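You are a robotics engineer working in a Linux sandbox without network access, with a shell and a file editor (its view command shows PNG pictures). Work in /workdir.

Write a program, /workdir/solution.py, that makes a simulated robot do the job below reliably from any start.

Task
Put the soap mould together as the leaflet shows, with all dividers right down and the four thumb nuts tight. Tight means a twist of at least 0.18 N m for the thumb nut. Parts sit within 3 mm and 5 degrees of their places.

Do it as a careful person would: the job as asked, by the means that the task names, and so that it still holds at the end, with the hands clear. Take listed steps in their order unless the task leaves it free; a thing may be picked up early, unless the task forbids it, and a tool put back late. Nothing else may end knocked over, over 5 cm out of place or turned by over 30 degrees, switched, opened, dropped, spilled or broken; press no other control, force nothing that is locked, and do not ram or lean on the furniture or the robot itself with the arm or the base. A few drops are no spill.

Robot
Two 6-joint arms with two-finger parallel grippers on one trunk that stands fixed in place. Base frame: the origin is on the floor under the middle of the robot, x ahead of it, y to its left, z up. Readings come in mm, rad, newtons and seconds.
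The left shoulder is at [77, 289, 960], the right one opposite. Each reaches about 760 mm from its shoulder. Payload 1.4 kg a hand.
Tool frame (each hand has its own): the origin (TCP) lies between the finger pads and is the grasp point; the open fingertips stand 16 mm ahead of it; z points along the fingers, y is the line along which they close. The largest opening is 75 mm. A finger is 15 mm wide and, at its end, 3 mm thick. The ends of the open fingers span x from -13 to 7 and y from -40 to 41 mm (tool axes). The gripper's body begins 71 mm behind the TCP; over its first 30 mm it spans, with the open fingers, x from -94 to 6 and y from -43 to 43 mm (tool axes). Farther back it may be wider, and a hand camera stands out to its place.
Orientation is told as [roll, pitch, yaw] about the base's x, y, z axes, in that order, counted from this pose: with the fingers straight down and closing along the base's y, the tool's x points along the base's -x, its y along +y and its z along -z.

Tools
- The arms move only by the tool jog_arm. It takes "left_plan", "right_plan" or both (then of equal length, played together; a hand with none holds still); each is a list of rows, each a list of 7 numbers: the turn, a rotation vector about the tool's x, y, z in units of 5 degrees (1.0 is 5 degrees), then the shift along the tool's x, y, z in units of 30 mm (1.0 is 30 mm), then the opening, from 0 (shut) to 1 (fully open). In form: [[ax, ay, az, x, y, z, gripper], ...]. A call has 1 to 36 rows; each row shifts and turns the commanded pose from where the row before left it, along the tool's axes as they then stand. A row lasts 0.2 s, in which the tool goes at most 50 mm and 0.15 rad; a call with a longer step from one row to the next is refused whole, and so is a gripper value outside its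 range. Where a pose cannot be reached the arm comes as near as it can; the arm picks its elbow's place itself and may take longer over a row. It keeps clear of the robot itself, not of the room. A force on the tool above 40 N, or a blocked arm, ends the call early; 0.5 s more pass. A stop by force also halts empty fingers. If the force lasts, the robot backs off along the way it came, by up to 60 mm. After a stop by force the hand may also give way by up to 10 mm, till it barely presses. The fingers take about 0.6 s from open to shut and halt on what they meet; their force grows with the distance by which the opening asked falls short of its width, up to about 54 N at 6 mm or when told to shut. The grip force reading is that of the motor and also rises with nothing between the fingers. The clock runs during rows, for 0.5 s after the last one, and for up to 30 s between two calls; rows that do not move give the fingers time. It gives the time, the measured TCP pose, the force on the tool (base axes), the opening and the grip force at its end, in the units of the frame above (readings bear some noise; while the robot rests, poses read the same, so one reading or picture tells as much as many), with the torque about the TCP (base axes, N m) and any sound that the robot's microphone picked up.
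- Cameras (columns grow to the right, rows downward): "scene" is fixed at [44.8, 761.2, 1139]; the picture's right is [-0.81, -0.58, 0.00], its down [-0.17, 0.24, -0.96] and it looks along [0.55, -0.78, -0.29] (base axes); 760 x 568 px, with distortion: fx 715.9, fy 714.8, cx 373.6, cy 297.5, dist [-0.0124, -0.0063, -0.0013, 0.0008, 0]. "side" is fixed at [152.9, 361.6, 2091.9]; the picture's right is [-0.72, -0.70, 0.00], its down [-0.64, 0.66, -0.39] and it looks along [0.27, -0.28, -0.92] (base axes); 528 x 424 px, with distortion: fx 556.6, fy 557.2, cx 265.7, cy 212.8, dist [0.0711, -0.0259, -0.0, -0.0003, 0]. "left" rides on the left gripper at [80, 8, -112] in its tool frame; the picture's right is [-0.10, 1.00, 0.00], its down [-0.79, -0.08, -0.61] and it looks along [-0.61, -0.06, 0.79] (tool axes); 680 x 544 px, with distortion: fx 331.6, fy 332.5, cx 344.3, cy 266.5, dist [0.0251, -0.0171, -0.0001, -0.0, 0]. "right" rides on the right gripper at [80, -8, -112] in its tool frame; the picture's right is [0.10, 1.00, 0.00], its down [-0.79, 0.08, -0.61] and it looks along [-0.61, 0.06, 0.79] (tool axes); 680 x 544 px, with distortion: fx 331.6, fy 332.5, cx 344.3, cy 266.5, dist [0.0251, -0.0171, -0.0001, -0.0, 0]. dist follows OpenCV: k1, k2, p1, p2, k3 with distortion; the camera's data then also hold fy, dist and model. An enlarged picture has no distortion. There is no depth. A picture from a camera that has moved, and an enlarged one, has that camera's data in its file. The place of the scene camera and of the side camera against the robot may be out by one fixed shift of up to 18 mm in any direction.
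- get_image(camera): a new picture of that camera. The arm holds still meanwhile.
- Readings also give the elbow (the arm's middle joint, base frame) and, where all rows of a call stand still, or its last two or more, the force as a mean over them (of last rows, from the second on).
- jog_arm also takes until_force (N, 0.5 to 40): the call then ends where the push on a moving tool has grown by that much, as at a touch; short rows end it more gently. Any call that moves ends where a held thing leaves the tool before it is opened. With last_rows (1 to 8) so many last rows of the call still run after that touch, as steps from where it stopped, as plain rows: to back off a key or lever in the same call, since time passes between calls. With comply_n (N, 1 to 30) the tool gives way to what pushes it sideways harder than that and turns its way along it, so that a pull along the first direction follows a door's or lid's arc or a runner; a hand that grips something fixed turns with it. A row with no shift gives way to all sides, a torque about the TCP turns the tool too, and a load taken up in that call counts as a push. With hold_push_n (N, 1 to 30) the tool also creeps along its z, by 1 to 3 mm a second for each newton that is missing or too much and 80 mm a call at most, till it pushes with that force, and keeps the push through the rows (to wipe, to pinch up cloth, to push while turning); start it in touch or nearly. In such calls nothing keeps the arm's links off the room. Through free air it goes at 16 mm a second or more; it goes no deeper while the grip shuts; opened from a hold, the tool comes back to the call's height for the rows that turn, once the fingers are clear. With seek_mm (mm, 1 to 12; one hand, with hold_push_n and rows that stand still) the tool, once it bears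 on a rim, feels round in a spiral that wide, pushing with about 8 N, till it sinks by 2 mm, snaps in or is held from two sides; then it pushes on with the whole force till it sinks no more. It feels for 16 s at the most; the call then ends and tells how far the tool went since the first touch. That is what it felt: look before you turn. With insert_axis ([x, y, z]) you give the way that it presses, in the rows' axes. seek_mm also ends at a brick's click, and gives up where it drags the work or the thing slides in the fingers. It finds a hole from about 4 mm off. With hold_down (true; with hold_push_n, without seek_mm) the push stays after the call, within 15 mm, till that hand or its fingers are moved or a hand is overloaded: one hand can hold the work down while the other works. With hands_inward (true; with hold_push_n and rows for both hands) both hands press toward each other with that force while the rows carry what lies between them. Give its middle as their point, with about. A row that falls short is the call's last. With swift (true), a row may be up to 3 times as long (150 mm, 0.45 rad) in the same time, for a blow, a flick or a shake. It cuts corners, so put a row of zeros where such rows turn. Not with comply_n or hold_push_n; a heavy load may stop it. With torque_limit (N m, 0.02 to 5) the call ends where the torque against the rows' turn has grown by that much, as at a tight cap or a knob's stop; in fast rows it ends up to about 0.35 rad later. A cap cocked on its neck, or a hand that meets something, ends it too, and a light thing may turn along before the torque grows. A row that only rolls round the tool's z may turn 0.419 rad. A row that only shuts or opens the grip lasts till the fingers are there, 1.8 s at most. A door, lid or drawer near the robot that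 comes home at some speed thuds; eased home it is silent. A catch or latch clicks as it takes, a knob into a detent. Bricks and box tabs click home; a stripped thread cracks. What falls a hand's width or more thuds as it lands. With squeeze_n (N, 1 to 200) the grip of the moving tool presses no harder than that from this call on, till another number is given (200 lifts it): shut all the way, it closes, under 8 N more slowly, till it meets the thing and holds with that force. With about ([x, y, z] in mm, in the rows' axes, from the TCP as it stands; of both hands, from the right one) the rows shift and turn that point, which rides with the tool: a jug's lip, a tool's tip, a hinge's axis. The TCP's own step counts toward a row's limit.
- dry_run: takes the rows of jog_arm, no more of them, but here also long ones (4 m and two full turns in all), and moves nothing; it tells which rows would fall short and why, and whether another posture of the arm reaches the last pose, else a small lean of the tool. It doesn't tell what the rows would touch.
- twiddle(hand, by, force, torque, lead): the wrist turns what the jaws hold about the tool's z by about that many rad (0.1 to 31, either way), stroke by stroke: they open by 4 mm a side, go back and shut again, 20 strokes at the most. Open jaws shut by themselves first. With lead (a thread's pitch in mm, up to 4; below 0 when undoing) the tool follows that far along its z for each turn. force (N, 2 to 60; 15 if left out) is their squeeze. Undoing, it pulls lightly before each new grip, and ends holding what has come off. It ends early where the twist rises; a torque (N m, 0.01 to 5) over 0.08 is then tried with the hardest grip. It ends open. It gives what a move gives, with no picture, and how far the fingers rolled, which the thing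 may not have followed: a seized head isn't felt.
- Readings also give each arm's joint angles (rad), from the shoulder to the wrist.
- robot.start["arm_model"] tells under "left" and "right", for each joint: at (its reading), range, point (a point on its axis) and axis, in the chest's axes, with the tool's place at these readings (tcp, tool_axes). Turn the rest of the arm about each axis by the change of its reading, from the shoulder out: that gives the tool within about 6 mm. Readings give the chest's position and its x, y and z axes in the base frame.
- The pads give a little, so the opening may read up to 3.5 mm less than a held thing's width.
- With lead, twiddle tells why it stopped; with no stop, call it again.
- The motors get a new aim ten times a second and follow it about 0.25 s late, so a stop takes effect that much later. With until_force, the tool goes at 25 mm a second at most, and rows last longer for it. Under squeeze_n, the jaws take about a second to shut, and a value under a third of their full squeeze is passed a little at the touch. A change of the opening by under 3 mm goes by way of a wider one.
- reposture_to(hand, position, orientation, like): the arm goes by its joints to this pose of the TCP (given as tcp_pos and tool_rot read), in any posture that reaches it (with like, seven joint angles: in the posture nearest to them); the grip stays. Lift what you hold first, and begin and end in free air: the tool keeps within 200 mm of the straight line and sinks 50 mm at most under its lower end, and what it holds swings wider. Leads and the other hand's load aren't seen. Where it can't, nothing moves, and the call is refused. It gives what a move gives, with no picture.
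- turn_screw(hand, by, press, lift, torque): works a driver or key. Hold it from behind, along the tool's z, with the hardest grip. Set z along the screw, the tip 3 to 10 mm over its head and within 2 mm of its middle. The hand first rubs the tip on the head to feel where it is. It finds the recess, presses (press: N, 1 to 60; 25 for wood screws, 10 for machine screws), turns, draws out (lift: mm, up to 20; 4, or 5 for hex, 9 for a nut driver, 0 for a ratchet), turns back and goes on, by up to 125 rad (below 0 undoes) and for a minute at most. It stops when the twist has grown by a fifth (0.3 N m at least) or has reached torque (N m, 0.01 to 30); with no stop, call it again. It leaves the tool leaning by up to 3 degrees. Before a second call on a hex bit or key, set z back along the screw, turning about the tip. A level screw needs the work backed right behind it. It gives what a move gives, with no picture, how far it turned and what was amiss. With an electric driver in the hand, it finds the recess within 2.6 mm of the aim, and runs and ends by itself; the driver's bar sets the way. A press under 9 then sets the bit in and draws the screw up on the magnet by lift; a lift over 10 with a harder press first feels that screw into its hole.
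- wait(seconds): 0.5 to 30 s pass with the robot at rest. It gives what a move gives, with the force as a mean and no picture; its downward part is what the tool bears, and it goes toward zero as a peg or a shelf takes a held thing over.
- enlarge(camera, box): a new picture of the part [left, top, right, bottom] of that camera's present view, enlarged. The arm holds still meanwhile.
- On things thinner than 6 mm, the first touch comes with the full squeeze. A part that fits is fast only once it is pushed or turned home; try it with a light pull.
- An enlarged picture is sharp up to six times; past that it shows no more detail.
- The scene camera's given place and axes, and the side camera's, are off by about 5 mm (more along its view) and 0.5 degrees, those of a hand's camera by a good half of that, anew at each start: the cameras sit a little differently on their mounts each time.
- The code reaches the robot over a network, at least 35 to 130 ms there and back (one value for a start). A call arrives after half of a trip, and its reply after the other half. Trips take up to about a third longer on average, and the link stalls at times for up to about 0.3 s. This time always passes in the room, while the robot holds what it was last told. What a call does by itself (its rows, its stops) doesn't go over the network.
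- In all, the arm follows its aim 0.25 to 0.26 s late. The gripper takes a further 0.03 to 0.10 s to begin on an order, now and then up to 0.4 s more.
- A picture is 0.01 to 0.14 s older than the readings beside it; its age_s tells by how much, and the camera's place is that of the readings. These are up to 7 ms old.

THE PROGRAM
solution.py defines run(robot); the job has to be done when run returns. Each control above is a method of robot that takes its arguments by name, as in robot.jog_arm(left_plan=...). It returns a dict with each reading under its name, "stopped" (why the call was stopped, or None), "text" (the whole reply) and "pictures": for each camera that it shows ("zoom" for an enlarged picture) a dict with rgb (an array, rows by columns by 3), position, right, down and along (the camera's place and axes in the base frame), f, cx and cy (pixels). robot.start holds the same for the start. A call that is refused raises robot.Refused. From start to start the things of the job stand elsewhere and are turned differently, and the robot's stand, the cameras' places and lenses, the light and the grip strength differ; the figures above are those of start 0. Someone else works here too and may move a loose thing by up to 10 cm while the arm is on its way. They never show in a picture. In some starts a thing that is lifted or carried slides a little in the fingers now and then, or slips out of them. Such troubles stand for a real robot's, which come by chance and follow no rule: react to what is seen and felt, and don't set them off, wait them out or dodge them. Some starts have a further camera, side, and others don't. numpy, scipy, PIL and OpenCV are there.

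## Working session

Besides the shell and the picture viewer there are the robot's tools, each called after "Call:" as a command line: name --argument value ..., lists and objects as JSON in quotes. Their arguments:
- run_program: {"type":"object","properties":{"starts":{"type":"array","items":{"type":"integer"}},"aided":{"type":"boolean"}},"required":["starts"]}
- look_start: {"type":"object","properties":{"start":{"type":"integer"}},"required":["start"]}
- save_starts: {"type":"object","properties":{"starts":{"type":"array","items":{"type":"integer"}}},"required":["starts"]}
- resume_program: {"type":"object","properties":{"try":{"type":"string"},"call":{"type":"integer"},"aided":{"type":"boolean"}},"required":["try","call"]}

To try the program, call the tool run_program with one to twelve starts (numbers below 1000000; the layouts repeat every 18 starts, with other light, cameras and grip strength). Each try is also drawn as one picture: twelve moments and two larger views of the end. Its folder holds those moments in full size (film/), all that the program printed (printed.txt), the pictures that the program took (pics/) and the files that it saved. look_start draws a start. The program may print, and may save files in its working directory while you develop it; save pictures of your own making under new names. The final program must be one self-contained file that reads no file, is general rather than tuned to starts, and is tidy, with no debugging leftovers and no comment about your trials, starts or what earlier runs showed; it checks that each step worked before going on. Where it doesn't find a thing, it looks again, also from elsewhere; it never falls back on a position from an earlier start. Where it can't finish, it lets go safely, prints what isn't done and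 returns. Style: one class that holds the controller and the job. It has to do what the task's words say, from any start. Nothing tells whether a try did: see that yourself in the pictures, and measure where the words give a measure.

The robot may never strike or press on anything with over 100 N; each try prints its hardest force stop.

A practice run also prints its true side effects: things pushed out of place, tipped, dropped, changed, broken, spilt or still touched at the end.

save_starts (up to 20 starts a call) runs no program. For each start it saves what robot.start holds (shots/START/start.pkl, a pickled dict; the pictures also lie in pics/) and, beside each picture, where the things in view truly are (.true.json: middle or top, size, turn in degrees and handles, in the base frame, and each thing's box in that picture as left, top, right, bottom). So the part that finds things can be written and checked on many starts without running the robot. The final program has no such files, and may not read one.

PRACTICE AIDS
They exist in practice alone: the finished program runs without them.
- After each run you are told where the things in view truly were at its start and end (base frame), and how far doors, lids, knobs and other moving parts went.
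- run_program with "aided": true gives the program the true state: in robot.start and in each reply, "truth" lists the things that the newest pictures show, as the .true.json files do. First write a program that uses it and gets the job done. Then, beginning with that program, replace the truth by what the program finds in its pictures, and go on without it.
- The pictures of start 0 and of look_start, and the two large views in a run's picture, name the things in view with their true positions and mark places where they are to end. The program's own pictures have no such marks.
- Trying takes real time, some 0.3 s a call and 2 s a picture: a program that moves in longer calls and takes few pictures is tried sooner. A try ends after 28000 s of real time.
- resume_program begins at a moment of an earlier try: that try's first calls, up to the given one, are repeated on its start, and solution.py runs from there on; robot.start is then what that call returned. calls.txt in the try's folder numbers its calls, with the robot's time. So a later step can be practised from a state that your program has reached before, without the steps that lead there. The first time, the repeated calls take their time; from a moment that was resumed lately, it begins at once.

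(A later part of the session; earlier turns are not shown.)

Call:
run_program --starts '[18,21,24,26,27,28,29,30,31,32,33,35]'

```text
start 18: the program ran to its end; ended at 571 s after 221 calls; force stops 0; side effects: none; picture: runs/021_start18/film.png
truly, at the start (base frame, mm): mould base middle [584.0, 27.0, 779.0], turned -89.0 degrees; mould end middle [721.0, -286.0, 765.0], turned -136.0 degrees; mould side middle [650.0, 323.0, 766.0], turned -89.0 degrees; short divider middle [451.0, 265.0, 774.0], turned -89.0 degrees; mould end middle [585.0, -238.0, 766.0], turned -78.0 degrees; mould side middle [590.0, 322.0, 766.0], turned -89.0 degrees; short divider middle [457.0, -215.0, 774.0], turned -89.0 degrees; long divider middle [530.0, 321.0, 774.0], turned -89.0 degrees; thumb nut middle [527.0, -179.0, 755.0], turned -89.0 degrees; thumb nut middle [501.0, -227.0, 755.0], turned -116.0 degrees; thumb nut middle [527.0, -391.0, 755.0], turned 137.0 degrees; thumb nut middle [576.0, -446.0, 748.0], turned -110.0 degrees; mould kit board middle [554.0, 26.0, 752.0], turned -89.0 degrees
truly, at the end (base frame, mm): mould base middle [428.0, -131.0, 779.0], turned -84.0 degrees; mould end middle [415.0, -10.0, 782.0], turned 6.0 degrees; mould side middle [368.0, -139.0, 782.0], turned 96.0 degrees; short divider middle [379.0, 112.0, 774.0], turned -85.0 degrees; mould end middle [441.0, -252.0, 782.0], turned -174.0 degrees; mould side middle [485.0, 225.0, 762.0], turned -80.0 degrees; short divider middle [420.0, -365.0, 774.0], turned -85.0 degrees; long divider middle [454.0, 173.0, 774.0], turned -85.0 degrees; thumb nut middle [487.0, -325.0, 755.0], turned -85.0 degrees; thumb nut middle [465.0, -375.0, 755.0], turned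 -112.0 degrees; thumb nut middle [502.0, -535.0, 755.0], turned 141.0 degrees; thumb nut middle [533.0, -541.0, 759.0], turned -169.0 degrees; mould kit board middle [499.0, -115.0, 752.0], turned -85.0 degrees
Setback: the base is not where it was
Setback: the arm was stopped: stopped in row 25 (left hand): the held thing left the tool; the commanded pose is now the measured one
Setback: the side is not where it was
Setback: the side cannot be reached
Setback: the side is not where it was
Setback: the side cannot be reached
Setback: the side is not where it was
Setback: the side is not where it was
Not in place: side, long divider, short divider, short divider, nut, nut, nut, nut
calls 221

start 21: the program ran to its end; ended at 1366 s after 578 calls; force stops 0; side effects: none; picture: runs/021_start21/film.png
truly, at the start (base frame, mm): mould base middle [577.0, 39.0, 779.0], turned -91.0 degrees; mould end middle [678.0, -330.0, 766.0], turned -72.0 degrees; mould side middle [728.0, 307.0, 765.0], turned 3.0 degrees; short divider middle [450.0, 281.0, 774.0], turned -91.0 degrees; mould end middle [583.0, -256.0, 766.0], turned -91.0 degrees; mould side middle [481.0, 409.0, 766.0], turned 91.0 degrees; short divider middle [444.0, -199.0, 774.0], turned -91.0 degrees; long divider middle [531.0, 335.0, 774.0], turned -91.0 degrees; thumb nut middle [514.0, -165.0, 755.0], turned -91.0 degrees; thumb nut middle [510.0, -215.0, 755.0], turned -147.0 degrees; thumb nut middle [513.0, -285.0, 755.0], turned -91.0 degrees; thumb nut middle [458.0, -316.0, 755.0], turned 14.0 degrees; mould kit board middle [547.0, 39.0, 752.0], turned -91.0 degrees
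truly, at the end (base frame, mm): mould base middle [471.0, 17.0, 779.0], turned -91.0 degrees; mould end middle [472.0, 139.0, 782.0], turned -1.0 degrees; mould side middle [410.0, 17.0, 782.0], turned 89.0 degrees; short divider middle [471.0, 54.0, 790.0], turned 0.0 degrees; mould end middle [469.0, -104.0, 782.0], turned 180.0 degrees; mould side middle [531.0, 17.0, 782.0], turned -91.0 degrees; short divider middle [470.0, -21.0, 790.0], turned 180.0 degrees; long divider middle [471.0, 17.0, 790.0], turned 89.0 degrees; thumb nut middle [554.0, 137.0, 811.0], turned -79.0 degrees; thumb nut middle [551.0, -105.0, 811.0], turned -131.0 degrees; thumb nut middle [387.0, -103.0, 811.0], turned -63.0 degrees; thumb nut middle [390.0, 139.0, 811.0], turned 60.0 degrees
Setback: the end has slipped
Setback: the end sticks
Setback: the side has slipped
Setback: the nut cannot be reached
The mould is assembled and its nuts are tight.
calls 578

start 24: the program ran to its end; ended at 1044 s after 399 calls; force stops 0; side effects: none; picture: runs/021_start24/film.png
truly, at the start (base frame, mm): mould base middle [485.0, 70.0, 779.0], turned -91.0 degrees; mould end middle [631.0, -260.0, 764.0], turned -132.0 degrees; mould side middle [618.0, 424.0, 765.0], turned -63.0 degrees; short divider middle [357.0, 311.0, 774.0], turned -91.0 degrees; mould end middle [491.0, -225.0, 766.0], turned -91.0 degrees; mould side middle [498.0, 365.0, 766.0], turned -91.0 degrees; short divider middle [352.0, -169.0, 774.0], turned -91.0 degrees; long divider middle [438.0, 365.0, 774.0], turned -91.0 degrees; thumb nut middle [422.0, -135.0, 755.0], turned -91.0 degrees; thumb nut middle [395.0, -249.0, 755.0], turned 93.0 degrees; thumb nut middle [443.0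, -269.0, 755.0], turned 100.0 degrees; thumb nut middle [529.0, -435.0, 748.0], turned 175.0 degrees; mould kit board middle [455.0, 70.0, 752.0], turned -91.0 degrees; soap mould leaflet middle [712.0, 70.0, 873.0], turned -90.0 degrees
truly, at the end (base frame, mm): mould base middle [401.0, 51.0, 779.0], turned -91.0 degrees; mould end middle [404.0, 172.0, 782.0], turned -1.0 degrees; mould side middle [342.0, 51.0, 782.0], turned 89.0 degrees; short divider middle [402.0, 13.0, 790.0], turned 179.0 degrees; mould end middle [400.0, -70.0, 782.0], turned 179.0 degrees; mould side middle [463.0, 50.0, 782.0], turned -91.0 degrees; short divider middle [403.0, 88.0, 790.0], turned -1.0 degrees; long divider middle [402.0, 50.0, 790.0], turned 89.0 degrees; thumb nut middle [481.0, -71.0, 811.0], turned -68.0 degrees; thumb nut middle [485.0, 171.0, 811.0], turned 89.0 degrees; thumb nut middle [317.0, -69.0, 811.0], turned 131.0 degrees; thumb nut middle [321.0, 173.0, 811.0], turned -130.0 degrees; mould kit board middle [455.0, 70.0, 752.0], turned -91.0 degrees
The mould is assembled and its nuts are tight.
calls 398

start 26: the program ran to its end; ended at 937 s after 413 calls; force stops 0; side effects: none; picture: runs/021_start26/film.png
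truly, at the start (base frame, mm): mould base middle [502.0, 104.0, 779.0], turned 171.0 degrees; mould end middle [531.0, -408.0, 760.0], turned 158.0 degrees; mould side middle [715.0, 411.0, 764.0], turned -139.0 degrees; short divider middle [406.0, 318.0, 774.0], turned -90.0 degrees; mould end middle [531.0, -234.0, 766.0], turned 96.0 degrees; mould side middle [546.0, 373.0, 766.0], turned -90.0 degrees; short divider middle [406.0, -162.0, 774.0], turned -90.0 degrees; long divider middle [486.0, 373.0, 774.0], turned -90.0 degrees; thumb nut middle [543.0, -101.0, 755.0], turned -156.0 degrees; thumb nut middle [476.0, -187.0, 755.0], turned -90.0 degrees; thumb nut middle [484.0, -263.0, 755.0], turned -165.0 degrees; thumb nut middle [476.0, -307.0, 755.0], turned -90.0 degrees; mould kit board middle [506.0, 78.0, 752.0], turned -90.0 degrees
truly, at the end (base frame, mm): mould base middle [428.0, 62.0, 779.0], turned 89.0 degrees; mould end middle [431.0, 183.0, 782.0], turned -1.0 degrees; mould side middle [367.0, 62.0, 782.0], turned 89.0 degrees; short divider middle [428.0, 23.0, 790.0], turned -1.0 degrees; mould end middle [425.0, -60.0, 782.0], turned 179.0 degrees; mould side middle [489.0, 60.0, 782.0], turned -91.0 degrees; short divider middle [429.0, 98.0, 790.0], turned -1.0 degrees; long divider middle [428.0, 61.0, 790.0], turned -91.0 degrees; thumb nut middle [507.0, -61.0, 811.0], turned -178.0 degrees; thumb nut middle [343.0, -58.0, 811.0], turned -64.0 degrees; thumb nut middle [484.0, -263.0, 755.0], turned -165.0 degrees; thumb nut middle [476.0, -307.0, 755.0], turned -90.0 degrees; mould kit board middle [506.0, 78.0, 752.0], turned -90.0 degrees
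Setback: the arm was stopped: stopped in row 10 (right hand): the held thing left the tool; the commanded pose is now the measured one
Setback: the nut cannot be reached
Setback: the nut cannot be reached
Setback: the nut cannot be reached
Setback: the nut cannot be reached
Setback: the nut cannot be reached
Setback: the nut cannot be reached
Setback: the nut cannot be reached
Not in place: nut, nut
calls 413

start 27: the program ran to its end; ended at 570 s after 291 calls; force stops 0; side effects: none; picture: runs/021_start27/film.png
truly, at the start (base frame, mm): mould base middle [493.0, 77.0, 779.0], turned -90.0 degrees; mould end middle [652.0, -196.0, 764.0], turned -24.0 degrees; mould side middle [587.0, 387.0, 766.0], turned 158.0 degrees; short divider middle [363.0, 317.0, 774.0], turned -90.0 degrees; mould end middle [504.0, -218.0, 766.0], turned -90.0 degrees; mould side middle [302.0, 291.0, 760.0], turned -83.0 degrees; short divider middle [363.0, -163.0, 774.0], turned -90.0 degrees; long divider middle [443.0, 372.0, 774.0], turned -90.0 degrees; thumb nut middle [396.0, -128.0, 755.0], turned -179.0 degrees; thumb nut middle [455.0, -222.0, 755.0], turned 92.0 degrees; thumb nut middle [423.0, -274.0, 755.0], turned -96.0 degrees; thumb nut middle [431.0, -350.0, 755.0], turned 9.0 degrees; mould kit board middle [463.0, 77.0, 752.0], turned -90.0 degrees; soap mould leaflet middle [722.0, 98.0, 873.0], turned -90.0 degrees
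truly, at the end (base frame, mm): mould base middle [402.0, 46.0, 779.0], turned -88.0 degrees; mould end middle [398.0, 168.0, 782.0], turned 2.0 degrees; mould side middle [587.0, 387.0, 766.0], turned 158.0 degrees; short divider middle [363.0, 317.0, 774.0], turned -90.0 degrees; mould end middle [406.0, -75.0, 782.0], turned -178.0 degrees; mould side middle [413.0, 264.0, 784.0], turned -85.0 degrees; short divider middle [364.0, -163.0, 774.0], turned -90.0 degrees; long divider middle [443.0, 372.0, 774.0], turned -90.0 degrees; thumb nut middle [397.0, -128.0, 755.0], turned -179.0 degrees; thumb nut middle [455.0, -222.0, 755.0], turned 92.0 degrees; thumb nut middle [423.0, -274.0, 755.0], turned -96.0 degrees; thumb nut middle [431.0, -350.0, 755.0], turned 9.0 degrees; mould kit board middle [463.0, 77.0, 752.0], turned -90.0 degrees
Setback: the end sticks
Setback: the end has turned in the fingers
Setback: the end is not where it was
Setback: the side does not go in
Setback: the side does not go in
Setback: the side does not go in
Setback: the side is not where it was
Setback: the side is not where it was
Not in place: side, side, long divider, short divider, short divider, nut, nut, nut, nut
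calls 291

start 28: the program ran to its end; ended at 189 s after 93 calls; force stops 1, the hardest at 40 N; side effects: none; picture: runs/021_start28/film.png
truly, at the start (base frame, mm): mould base middle [440.0, 83.0, 779.0], turned -91.0 degrees; mould end middle [436.0, -374.0, 763.0], turned -5.0 degrees; mould side middle [545.0, 375.0, 766.0], turned -89.0 degrees; short divider middle [346.0, 317.0, 774.0], turned -89.0 degrees; mould end middle [554.0, -229.0, 766.0], turned -141.0 degrees; mould side middle [485.0, 374.0, 766.0], turned -89.0 degrees; short divider middle [353.0, -163.0, 774.0], turned -89.0 degrees; long divider middle [425.0, 373.0, 774.0], turned -89.0 degrees; thumb nut middle [387.0, -120.0, 755.0], turned 165.0 degrees; thumb nut middle [414.0, -194.0, 755.0], turned 165.0 degrees; thumb nut middle [424.0, -247.0, 755.0], turned -89.0 degrees; thumb nut middle [381.0, -267.0, 755.0], turned 139.0 degrees; mould kit board middle [449.0, 79.0, 752.0], turned -89.0 degrees; soap mould leaflet middle [717.0, 78.0, 873.0], turned -90.0 degrees
truly, at the end (base frame, mm): mould base middle [405.0, 60.0, 779.0], turned -89.0 degrees; mould end middle [436.0, -374.0, 763.0], turned -5.0 degrees; mould side middle [545.0, 375.0, 766.0], turned -89.0 degrees; short divider middle [346.0, 317.0, 774.0], turned -89.0 degrees; mould end middle [408.0, -62.0, 782.0], turned -179.0 degrees; mould side middle [485.0, 374.0, 766.0], turned -89.0 degrees; short divider middle [353.0, -163.0, 774.0], turned -89.0 degrees; long divider middle [425.0, 373.0, 774.0], turned -89.0 degrees; thumb nut middle [387.0, -120.0, 755.0], turned 165.0 degrees; thumb nut middle [414.0, -194.0, 755.0], turned 165.0 degrees; thumb nut middle [424.0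, -247.0, 755.0], turned -89.0 degrees; thumb nut middle [381.0, -267.0, 755.0], turned 139.0 degrees; mould kit board middle [449.0, 79.0, 752.0], turned -89.0 degrees
Setback: the arm was stopped: stopped in row 29 (right hand): the arm was blocked; the commanded pose is now the measured one
Setback: the arm was stopped: stopped in row 13 (right hand): the arm was blocked; the commanded pose is now the measured one
Setback: the arm was stopped: stopped in row 13 (right hand): the arm was blocked; the commanded pose is now the measured one
Setback: the arm was stopped: stopped in row 7 (right hand): the force on the tool passed its limit at 40 N (the readings are from after the stop); the commanded pose is now the measured one
Setback: the arm was stopped: stopped in row 14 (right hand): the arm was blocked (forearm on something outside); the commanded pose is now the measured one
Setback: the arm was stopped: stopped in row 4 (right hand): the arm was blocked; the commanded pose is now the measured one
Setback: the arm was stopped: stopped in row 6 (right hand): the arm was blocked (forearm on something outside); the commanded pose is now the measured one
Setback: the arm was stopped: stopped in row 4 (right hand): the arm was blocked; the commanded pose is now the measured one
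Not in place: end, side, side, long divider, short divider, short divider, nut, nut, nut, nut
calls 93

start 29: the program ran to its end; ended at 934 s after 408 calls; force stops 0; side effects: none; picture: runs/021_start29/film.png
truly, at the start (base frame, mm): mould base middle [507.0, -30.0, 779.0], turned 0.0 degrees; mould end middle [658.0, -348.0, 765.0], turned -66.0 degrees; mould side middle [459.0, 296.0, 766.0], turned 93.0 degrees; short divider middle [413.0, 237.0, 774.0], turned -91.0 degrees; mould end middle [552.0, -363.0, 766.0], turned 97.0 degrees; mould side middle [682.0, 322.0, 764.0], turned 63.0 degrees; short divider middle [407.0, -243.0, 774.0], turned -91.0 degrees; long divider middle [493.0, 291.0, 774.0], turned -91.0 degrees; thumb nut middle [455.0, -187.0, 755.0], turned -51.0 degrees; thumb nut middle [465.0, -296.0, 755.0], turned -136.0 degrees; thumb nut middle [440.0, -373.0, 755.0], turned -70.0 degrees; thumb nut middle [491.0, -463.0, 748.0], turned -175.0 degrees; mould kit board middle [510.0, -4.0, 752.0], turned -91.0 degrees
truly, at the end (base frame, mm): mould base middle [424.0, 28.0, 779.0], turned -84.0 degrees; mould end middle [412.0, 150.0, 782.0], turned 6.0 degrees; mould side middle [364.0, 21.0, 782.0], turned 95.0 degrees; short divider middle [420.0, 64.0, 790.0], turned -174.0 degrees; mould end middle [436.0, -93.0, 782.0], turned -174.0 degrees; mould side middle [485.0, 33.0, 782.0], turned -84.0 degrees; short divider middle [428.0, -10.0, 790.0], turned 6.0 degrees; long divider middle [424.0, 27.0, 790.0], turned 96.0 degrees; thumb nut middle [518.0, -84.0, 811.0], turned -41.0 degrees; thumb nut middle [355.0, -101.0, 811.0], turned -153.0 degrees; thumb nut middle [444.0, -371.0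, 755.0], turned -72.0 degrees; thumb nut middle [491.0, -463.0, 748.0], turned -175.0 degrees
Setback: the arm was stopped: stopped in row 12 (right hand): the held thing left the tool; the commanded pose is now the measured one
Setback: the arm was stopped: stopped in row 11 (right hand): the held thing left the tool; the commanded pose is now the measured one
Setback: the nut cannot be reached
Setback: the nut cannot be reached
Setback: the nut cannot be reached
Setback: the nut cannot be reached
Setback: the nut cannot be reached
Setback: the nut cannot be reached
Not in place: nut, nut
calls 408

start 30: the program ran to its end; ended at 487 s after 232 calls; force stops 0; side effects: none; picture: runs/021_start30/film.png
truly, at the start (base frame, mm): mould base middle [444.0, -31.0, 779.0], turned 178.0 degrees; mould end middle [593.0, -381.0, 766.0], turned 80.0 degrees; mould side middle [685.0, 331.0, 763.0], turned -139.0 degrees; short divider middle [356.0, 218.0, 774.0], turned -90.0 degrees; mould end middle [351.0, -459.0, 766.0], turned -124.0 degrees; mould side middle [496.0, 273.0, 766.0], turned -90.0 degrees; short divider middle [356.0, -262.0, 774.0], turned -90.0 degrees; long divider middle [436.0, 273.0, 774.0], turned -90.0 degrees; thumb nut middle [445.0, -208.0, 755.0], turned -14.0 degrees; thumb nut middle [426.0, -287.0, 755.0], turned -90.0 degrees; thumb nut middle [466.0, -358.0, 755.0], turned 171.0 degrees; thumb nut middle [509.0, -474.0, 752.0], turned 1.0 degrees; mould kit board middle [456.0, -22.0, 752.0], turned -90.0 degrees; soap mould leaflet middle [720.0, -2.0, 873.0], turned -92.0 degrees
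truly, at the end (base frame, mm): mould base middle [402.0, -16.0, 779.0], turned -95.0 degrees; mould end middle [392.0, -137.0, 782.0], turned 175.0 degrees; mould side middle [691.0, 347.0, 746.0], turned -134.0 degrees; short divider middle [356.0, 218.0, 774.0], turned -90.0 degrees; mould end middle [412.0, 106.0, 782.0], turned 175.0 degrees; mould side middle [463.0, -20.0, 782.0], turned -95.0 degrees; short divider middle [356.0, -262.0, 774.0], turned -90.0 degrees; long divider middle [436.0, 273.0, 774.0], turned -90.0 degrees; thumb nut middle [445.0, -208.0, 755.0], turned -14.0 degrees; thumb nut middle [426.0, -287.0, 755.0], turned -90.0 degrees; thumb nut middle [466.0, -358.0, 755.0], turned 171.0 degrees; thumb nut middle [509.0, -474.0, 752.0], turned 1.0 degrees; mould kit board middle [456.0, -22.0, 752.0], turned -90.0 degrees
Setback: the arm was stopped: stopped in row 13 (right hand): the held thing left the tool; the commanded pose is now the measured one
Setback: the arm was stopped: stopped in row 13 (right hand): the arm was blocked (forearm on something outside); the commanded pose is now the measured one
Setback: the arm was stopped: stopped in row 21 (left hand): the arm was blocked (arm near the robot's body); the commanded pose is now the measured one
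Setback: the side does not go in
Setback: the hand missed the side
Setback: the side cannot be reached
Setback: the side cannot be reached
Setback: the side cannot be reached
Not in place: side, long divider, short divider, short divider, nut, nut, nut, nut
calls 232

start 31: the program ran to its end; ended at 1031 s after 437 calls; force stops 0; side effects: none; picture: runs/021_start31/film.png
truly, at the start (base frame, mm): mould base middle [584.0, 6.0, 779.0], turned -89.0 degrees; mould end middle [704.0, -343.0, 766.0], turned -54.0 degrees; mould side middle [504.0, 305.0, 766.0], turned -88.0 degrees; short divider middle [449.0, 243.0, 774.0], turned -89.0 degrees; mould end middle [423.0, -222.0, 766.0], turned 86.0 degrees; mould side middle [588.0, 301.0, 766.0], turned -89.0 degrees; short divider middle [459.0, -237.0, 774.0], turned -89.0 degrees; long divider middle [528.0, 300.0, 774.0], turned -89.0 degrees; thumb nut middle [495.0, -218.0, 755.0], turned -121.0 degrees; thumb nut middle [553.0, -263.0, 755.0], turned 128.0 degrees; thumb nut middle [506.0, -371.0, 755.0], turned -163.0 degrees; thumb nut middle [602.0, -416.0, 755.0], turned 178.0 degrees; mould kit board middle [554.0, 5.0, 752.0], turned -89.0 degrees
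truly, at the end (base frame, mm): mould base middle [471.0, 33.0, 779.0], turned -91.0 degrees; mould end middle [475.0, 155.0, 782.0], turned -1.0 degrees; mould side middle [411.0, 33.0, 782.0], turned 88.0 degrees; short divider middle [472.0, 69.0, 790.0], turned -1.0 degrees; mould end middle [467.0, -89.0, 782.0], turned 179.0 degrees; mould side middle [532.0, 30.0, 782.0], turned -92.0 degrees; short divider middle [470.0, -6.0, 790.0], turned 179.0 degrees; long divider middle [471.0, 32.0, 790.0], turned -92.0 degrees; thumb nut middle [491.0, -215.0, 755.0], turned -120.0 degrees; thumb nut middle [386.0, -86.0, 811.0], turned 145.0 degrees; thumb nut middle [550.0, -90.0, 811.0], turned -150.0 degrees; thumb nut middle [602.0, -411.0, 755.0], turned 179.0 degrees
Setback: the side has turned in the fingers
Setback: the arm was stopped: stopped in row 12 (right hand): the held thing left the tool; the commanded pose is now the measured one
Setback: the nut cannot be reached
Setback: the nut cannot be reached
Setback: the nut cannot be reached
Setback: the nut cannot be reached
Setback: the nut cannot be reached
Setback: the nut cannot be reached
Not in place: nut, nut
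calls 437

start 32: the program ran to its end; ended at 1193 s after 477 calls; force stops 1, the hardest at 40 N; side effects: none; picture: runs/021_start32/film.png
truly, at the start (base frame, mm): mould base middle [487.0, 91.0, 779.0], turned -90.0 degrees; mould end middle [639.0, -238.0, 764.0], turned 129.0 degrees; mould side middle [556.0, 386.0, 766.0], turned -90.0 degrees; short divider middle [356.0, 330.0, 774.0], turned -90.0 degrees; mould end middle [498.0, -204.0, 766.0], turned -90.0 degrees; mould side middle [496.0, 386.0, 766.0], turned -90.0 degrees; short divider middle [358.0, -150.0, 774.0], turned -90.0 degrees; long divider middle [436.0, 386.0, 774.0], turned -90.0 degrees; thumb nut middle [427.0, -89.0, 755.0], turned -9.0 degrees; thumb nut middle [389.0, -190.0, 755.0], turned 8.0 degrees; thumb nut middle [444.0, -229.0, 755.0], turned 35.0 degrees; thumb nut middle [453.0, -347.0, 751.0], turned -21.0 degrees; mould kit board middle [457.0, 91.0, 752.0], turned -90.0 degrees; soap mould leaflet middle [717.0, 88.0, 873.0], turned -89.0 degrees
truly, at the end (base frame, mm): mould base middle [410.0, 80.0, 779.0], turned -90.0 degrees; mould end middle [410.0, 202.0, 782.0], turned 0.0 degrees; mould side middle [349.0, 80.0, 782.0], turned 90.0 degrees; short divider middle [410.0, 117.0, 790.0], turned 0.0 degrees; mould end middle [409.0, -42.0, 782.0], turned 180.0 degrees; mould side middle [471.0, 80.0, 782.0], turned -90.0 degrees; short divider middle [410.0, 42.0, 790.0], turned 180.0 degrees; long divider middle [410.0, 79.0, 790.0], turned 90.0 degrees; thumb nut middle [492.0, -41.0, 811.0], turned 56.0 degrees; thumb nut middle [492.0, 201.0, 811.0], turned 6.0 degrees; thumb nut middle [328.0, -41.0, 811.0],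 turned 31.0 degrees; thumb nut middle [328.0, 201.0, 811.0], turned 88.0 degrees; mould kit board middle [457.0, 91.0, 752.0], turned -90.0 degrees
Setback: the end is not where it was
Setback: the hand missed the nut
Setback: the arm was stopped: stopped in row 2 (left hand): the force on the tool passed its limit at 40 N (the readings are from after the stop); the commanded pose is now the measured one
Setback: the nut cannot be reached
The mould is assembled and its nuts are tight.
calls 477

start 33: the program ran to its end; ended at 993 s after 436 calls; force stops 0; side effects: none; picture: runs/021_start33/film.png
truly, at the start (base frame, mm): mould base middle [574.0, 87.0, 779.0], turned -90.0 degrees; mould end middle [629.0, -308.0, 766.0], turned 93.0 degrees; mould side middle [708.0, 438.0, 760.0], turned -88.0 degrees; short divider middle [444.0, 326.0, 774.0], turned -90.0 degrees; mould end middle [476.0, -361.0, 765.0], turned -89.0 degrees; mould side middle [584.0, 382.0, 766.0], turned -90.0 degrees; short divider middle [444.0, -154.0, 774.0], turned -90.0 degrees; long divider middle [524.0, 381.0, 774.0], turned -90.0 degrees; thumb nut middle [514.0, -119.0, 755.0], turned -90.0 degrees; thumb nut middle [533.0, -177.0, 755.0], turned -109.0 degrees; thumb nut middle [514.0, -239.0, 755.0], turned -90.0 degrees; thumb nut middle [521.0, -362.0, 752.0], turned -5.0 degrees; mould kit board middle [544.0, 86.0, 752.0], turned -90.0 degrees
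truly, at the end (base frame, mm): mould base middle [452.0, 57.0, 779.0], turned -98.0 degrees; mould end middle [436.0, -64.0, 782.0], turned 172.0 degrees; mould side middle [392.0, 64.0, 782.0], turned 82.0 degrees; short divider middle [458.0, 92.0, 790.0], turned 172.0 degrees; mould end middle [469.0, 177.0, 782.0], turned -8.0 degrees; mould side middle [513.0, 47.0, 782.0], turned -98.0 degrees; short divider middle [448.0, 18.0, 790.0], turned 172.0 degrees; long divider middle [453.0, 55.0, 790.0], turned 82.0 degrees; thumb nut middle [585.0, -258.0, 755.0], turned -122.0 degrees; thumb nut middle [516.0, -74.0, 816.0], turned 142.0 degrees; thumb nut middle [515.0, -238.0, 755.0], turned -90.0 degrees; thumb nut middle [521.0, -362.0, 752.0], turned -5.0 degrees; mould kit board middle [544.0, 87.0, 752.0], turned -90.0 degrees
Setback: the side has turned in the fingers
Setback: the nut is not on its stud
Setback: the nut has turned in the fingers
Setback: the nut is not where it was
Setback: the nut is not where it was
Setback: the nut does not go in
Setback: the nut does not go in
Setback: the nut does not go in
Not in place: nut, nut, nut, nut
calls 436

start 35: the program ran to its end; ended at 1212 s after 490 calls; force stops 0; side effects: sm nut0 on the floor; picture: runs/021_start35/film.png
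truly, at the start (base frame, mm): mould base middle [536.0, 78.0, 779.0], turned -90.0 degrees; mould end middle [626.0, -310.0, 766.0], turned 100.0 degrees; mould side middle [350.0, 322.0, 760.0], turned -91.0 degrees; short divider middle [406.0, 318.0, 774.0], turned -90.0 degrees; mould end middle [546.0, -217.0, 766.0], turned -90.0 degrees; mould side middle [647.0, 433.0, 766.0], turned -140.0 degrees; short divider middle [406.0, -162.0, 774.0], turned -90.0 degrees; long divider middle [486.0, 373.0, 774.0], turned -90.0 degrees; thumb nut middle [451.0, -92.0, 755.0], turned -149.0 degrees; thumb nut middle [460.0, -163.0, 755.0], turned -134.0 degrees; thumb nut middle [433.0, -261.0, 755.0], turned 129.0 degrees; thumb nut middle [507.0, -341.0, 755.0], turned -106.0 degrees; mould kit board middle [506.0, 78.0, 752.0], turned -90.0 degrees
truly, at the end (base frame, mm): mould base middle [438.0, 51.0, 779.0], turned -91.0 degrees; mould end middle [440.0, 173.0, 782.0], turned -1.0 degrees; mould side middle [498.0, 49.0, 782.0], turned -91.0 degrees; short divider middle [438.0, 88.0, 790.0], turned 179.0 degrees; mould end middle [435.0, -71.0, 782.0], turned 179.0 degrees; mould side middle [377.0, 51.0, 782.0], turned 89.0 degrees; short divider middle [437.0, 12.0, 790.0], turned 179.0 degrees; long divider middle [438.0, 50.0, 790.0], turned 89.0 degrees; thumb nut middle [342.0, -468.0, 12.0], turned -173.0 degrees; thumb nut middle [516.0, -72.0, 811.0], turned -113.0 degrees; thumb nut middle [353.0, -68.0, 811.0], turned 155.0 degrees; thumb nut middle [522.0, 170.0, 811.0], turned -132.0 degrees; mould kit board middle [506.0, 78.0, 752.0], turned -90.0 degrees
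Setback: the nut cannot be reached
Setback: the nut is not on its stud
Setback: the nut cannot be found
Setback: the nut cannot be found
Setback: the nut cannot be found
Setback: the nut cannot be found
Setback: the nut cannot be found
Setback: the nut cannot be found
Not in place: nut
calls 490
```

```bash
cd /workdir; cat v/mem.txt; wc -l src/*; ls runs | tail -20; ps aux | grep -c python
```

```text
20:01:06 324 0.63
20:02:06 313 0.23
20:03:06 634 0.31
20:04:06 1690 5.34
20:05:06 2041 12.40
20:06:06 1540 11.27
20:07:06 1555 4.62
20:08:06 1500 2.00
20:09:06 1474 0.84
20:10:06 1408 0.49
20:11:06 1430 0.75
20:12:06 1438 0.49
20:13:06 1442 0.21
20:14:06 1451 0.23
20:15:07 1439 0.27
20:16:07 1530 0.51
20:17:07 1446 0.51
20:18:07 1523 0.72
20:19:07 1436 0.89
20:20:07 1490 1.06
20:21:07 1331 0.63
20:22:07 1316 0.59
20:23:07 1235 0.32
20:24:07 1148 0.30
20:25:07 1142 0.36
20:26:07 1141 0.16
20:27:07 1153 0.37
20:28:07 1149 0.23
20:29:07 1148 0.14
20:30:07 1173 0.31
20:31:07 1149 0.40
20:32:07 1053 0.54
20:33:07 943 0.56
20:34:07 762 0.52
20:35:07 686 0.58
20:36:07 670 0.35
20:37:07 657 0.29
20:38:07 577 0.10
20:39:07 466 0.07
20:40:07 451 0.02
20:41:07 445 0.01
20:42:07 437 0.05
20:43:07 429 0.02
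20:44:07 334 0.00
20:45:07 355 0.23
20:10 parallel starts scale (each ~0.47 sim-s/wall-s). RSS 240MB/program. Fixes: wait for slow squeeze; in-hand pose uses actual landing; press() before calling it a catch; sound(); tighten = reading mean (true + .5*wrist friction + noise .03; seat ~0.25 Nm/rad). nut is a decagon (circle model is fine). tools/ed.py sub/between edit helpers
   552 src/10_geometry.py
   151 src/20_state.py
   212 src/30_vision.py
   200 src/40_finding.py
   196 src/50_motion.py
    90 src/60_survey.py
    90 src/70_base.py
   143 src/80_planning.py
   133 src/85_handling.py
   173 src/86_fitting.py
   113 src/87_nuts.py
   143 src/90_job.py
  2196 total
016_start1
017_start1
018_start0
018_start14
018_start2
019_start1
020_start1
020_start5
021_start18
021_start21
021_start24
021_start26
021_start27
021_start28
021_start29
021_start30
021_start31
021_start32
021_start33
021_start35
2
```

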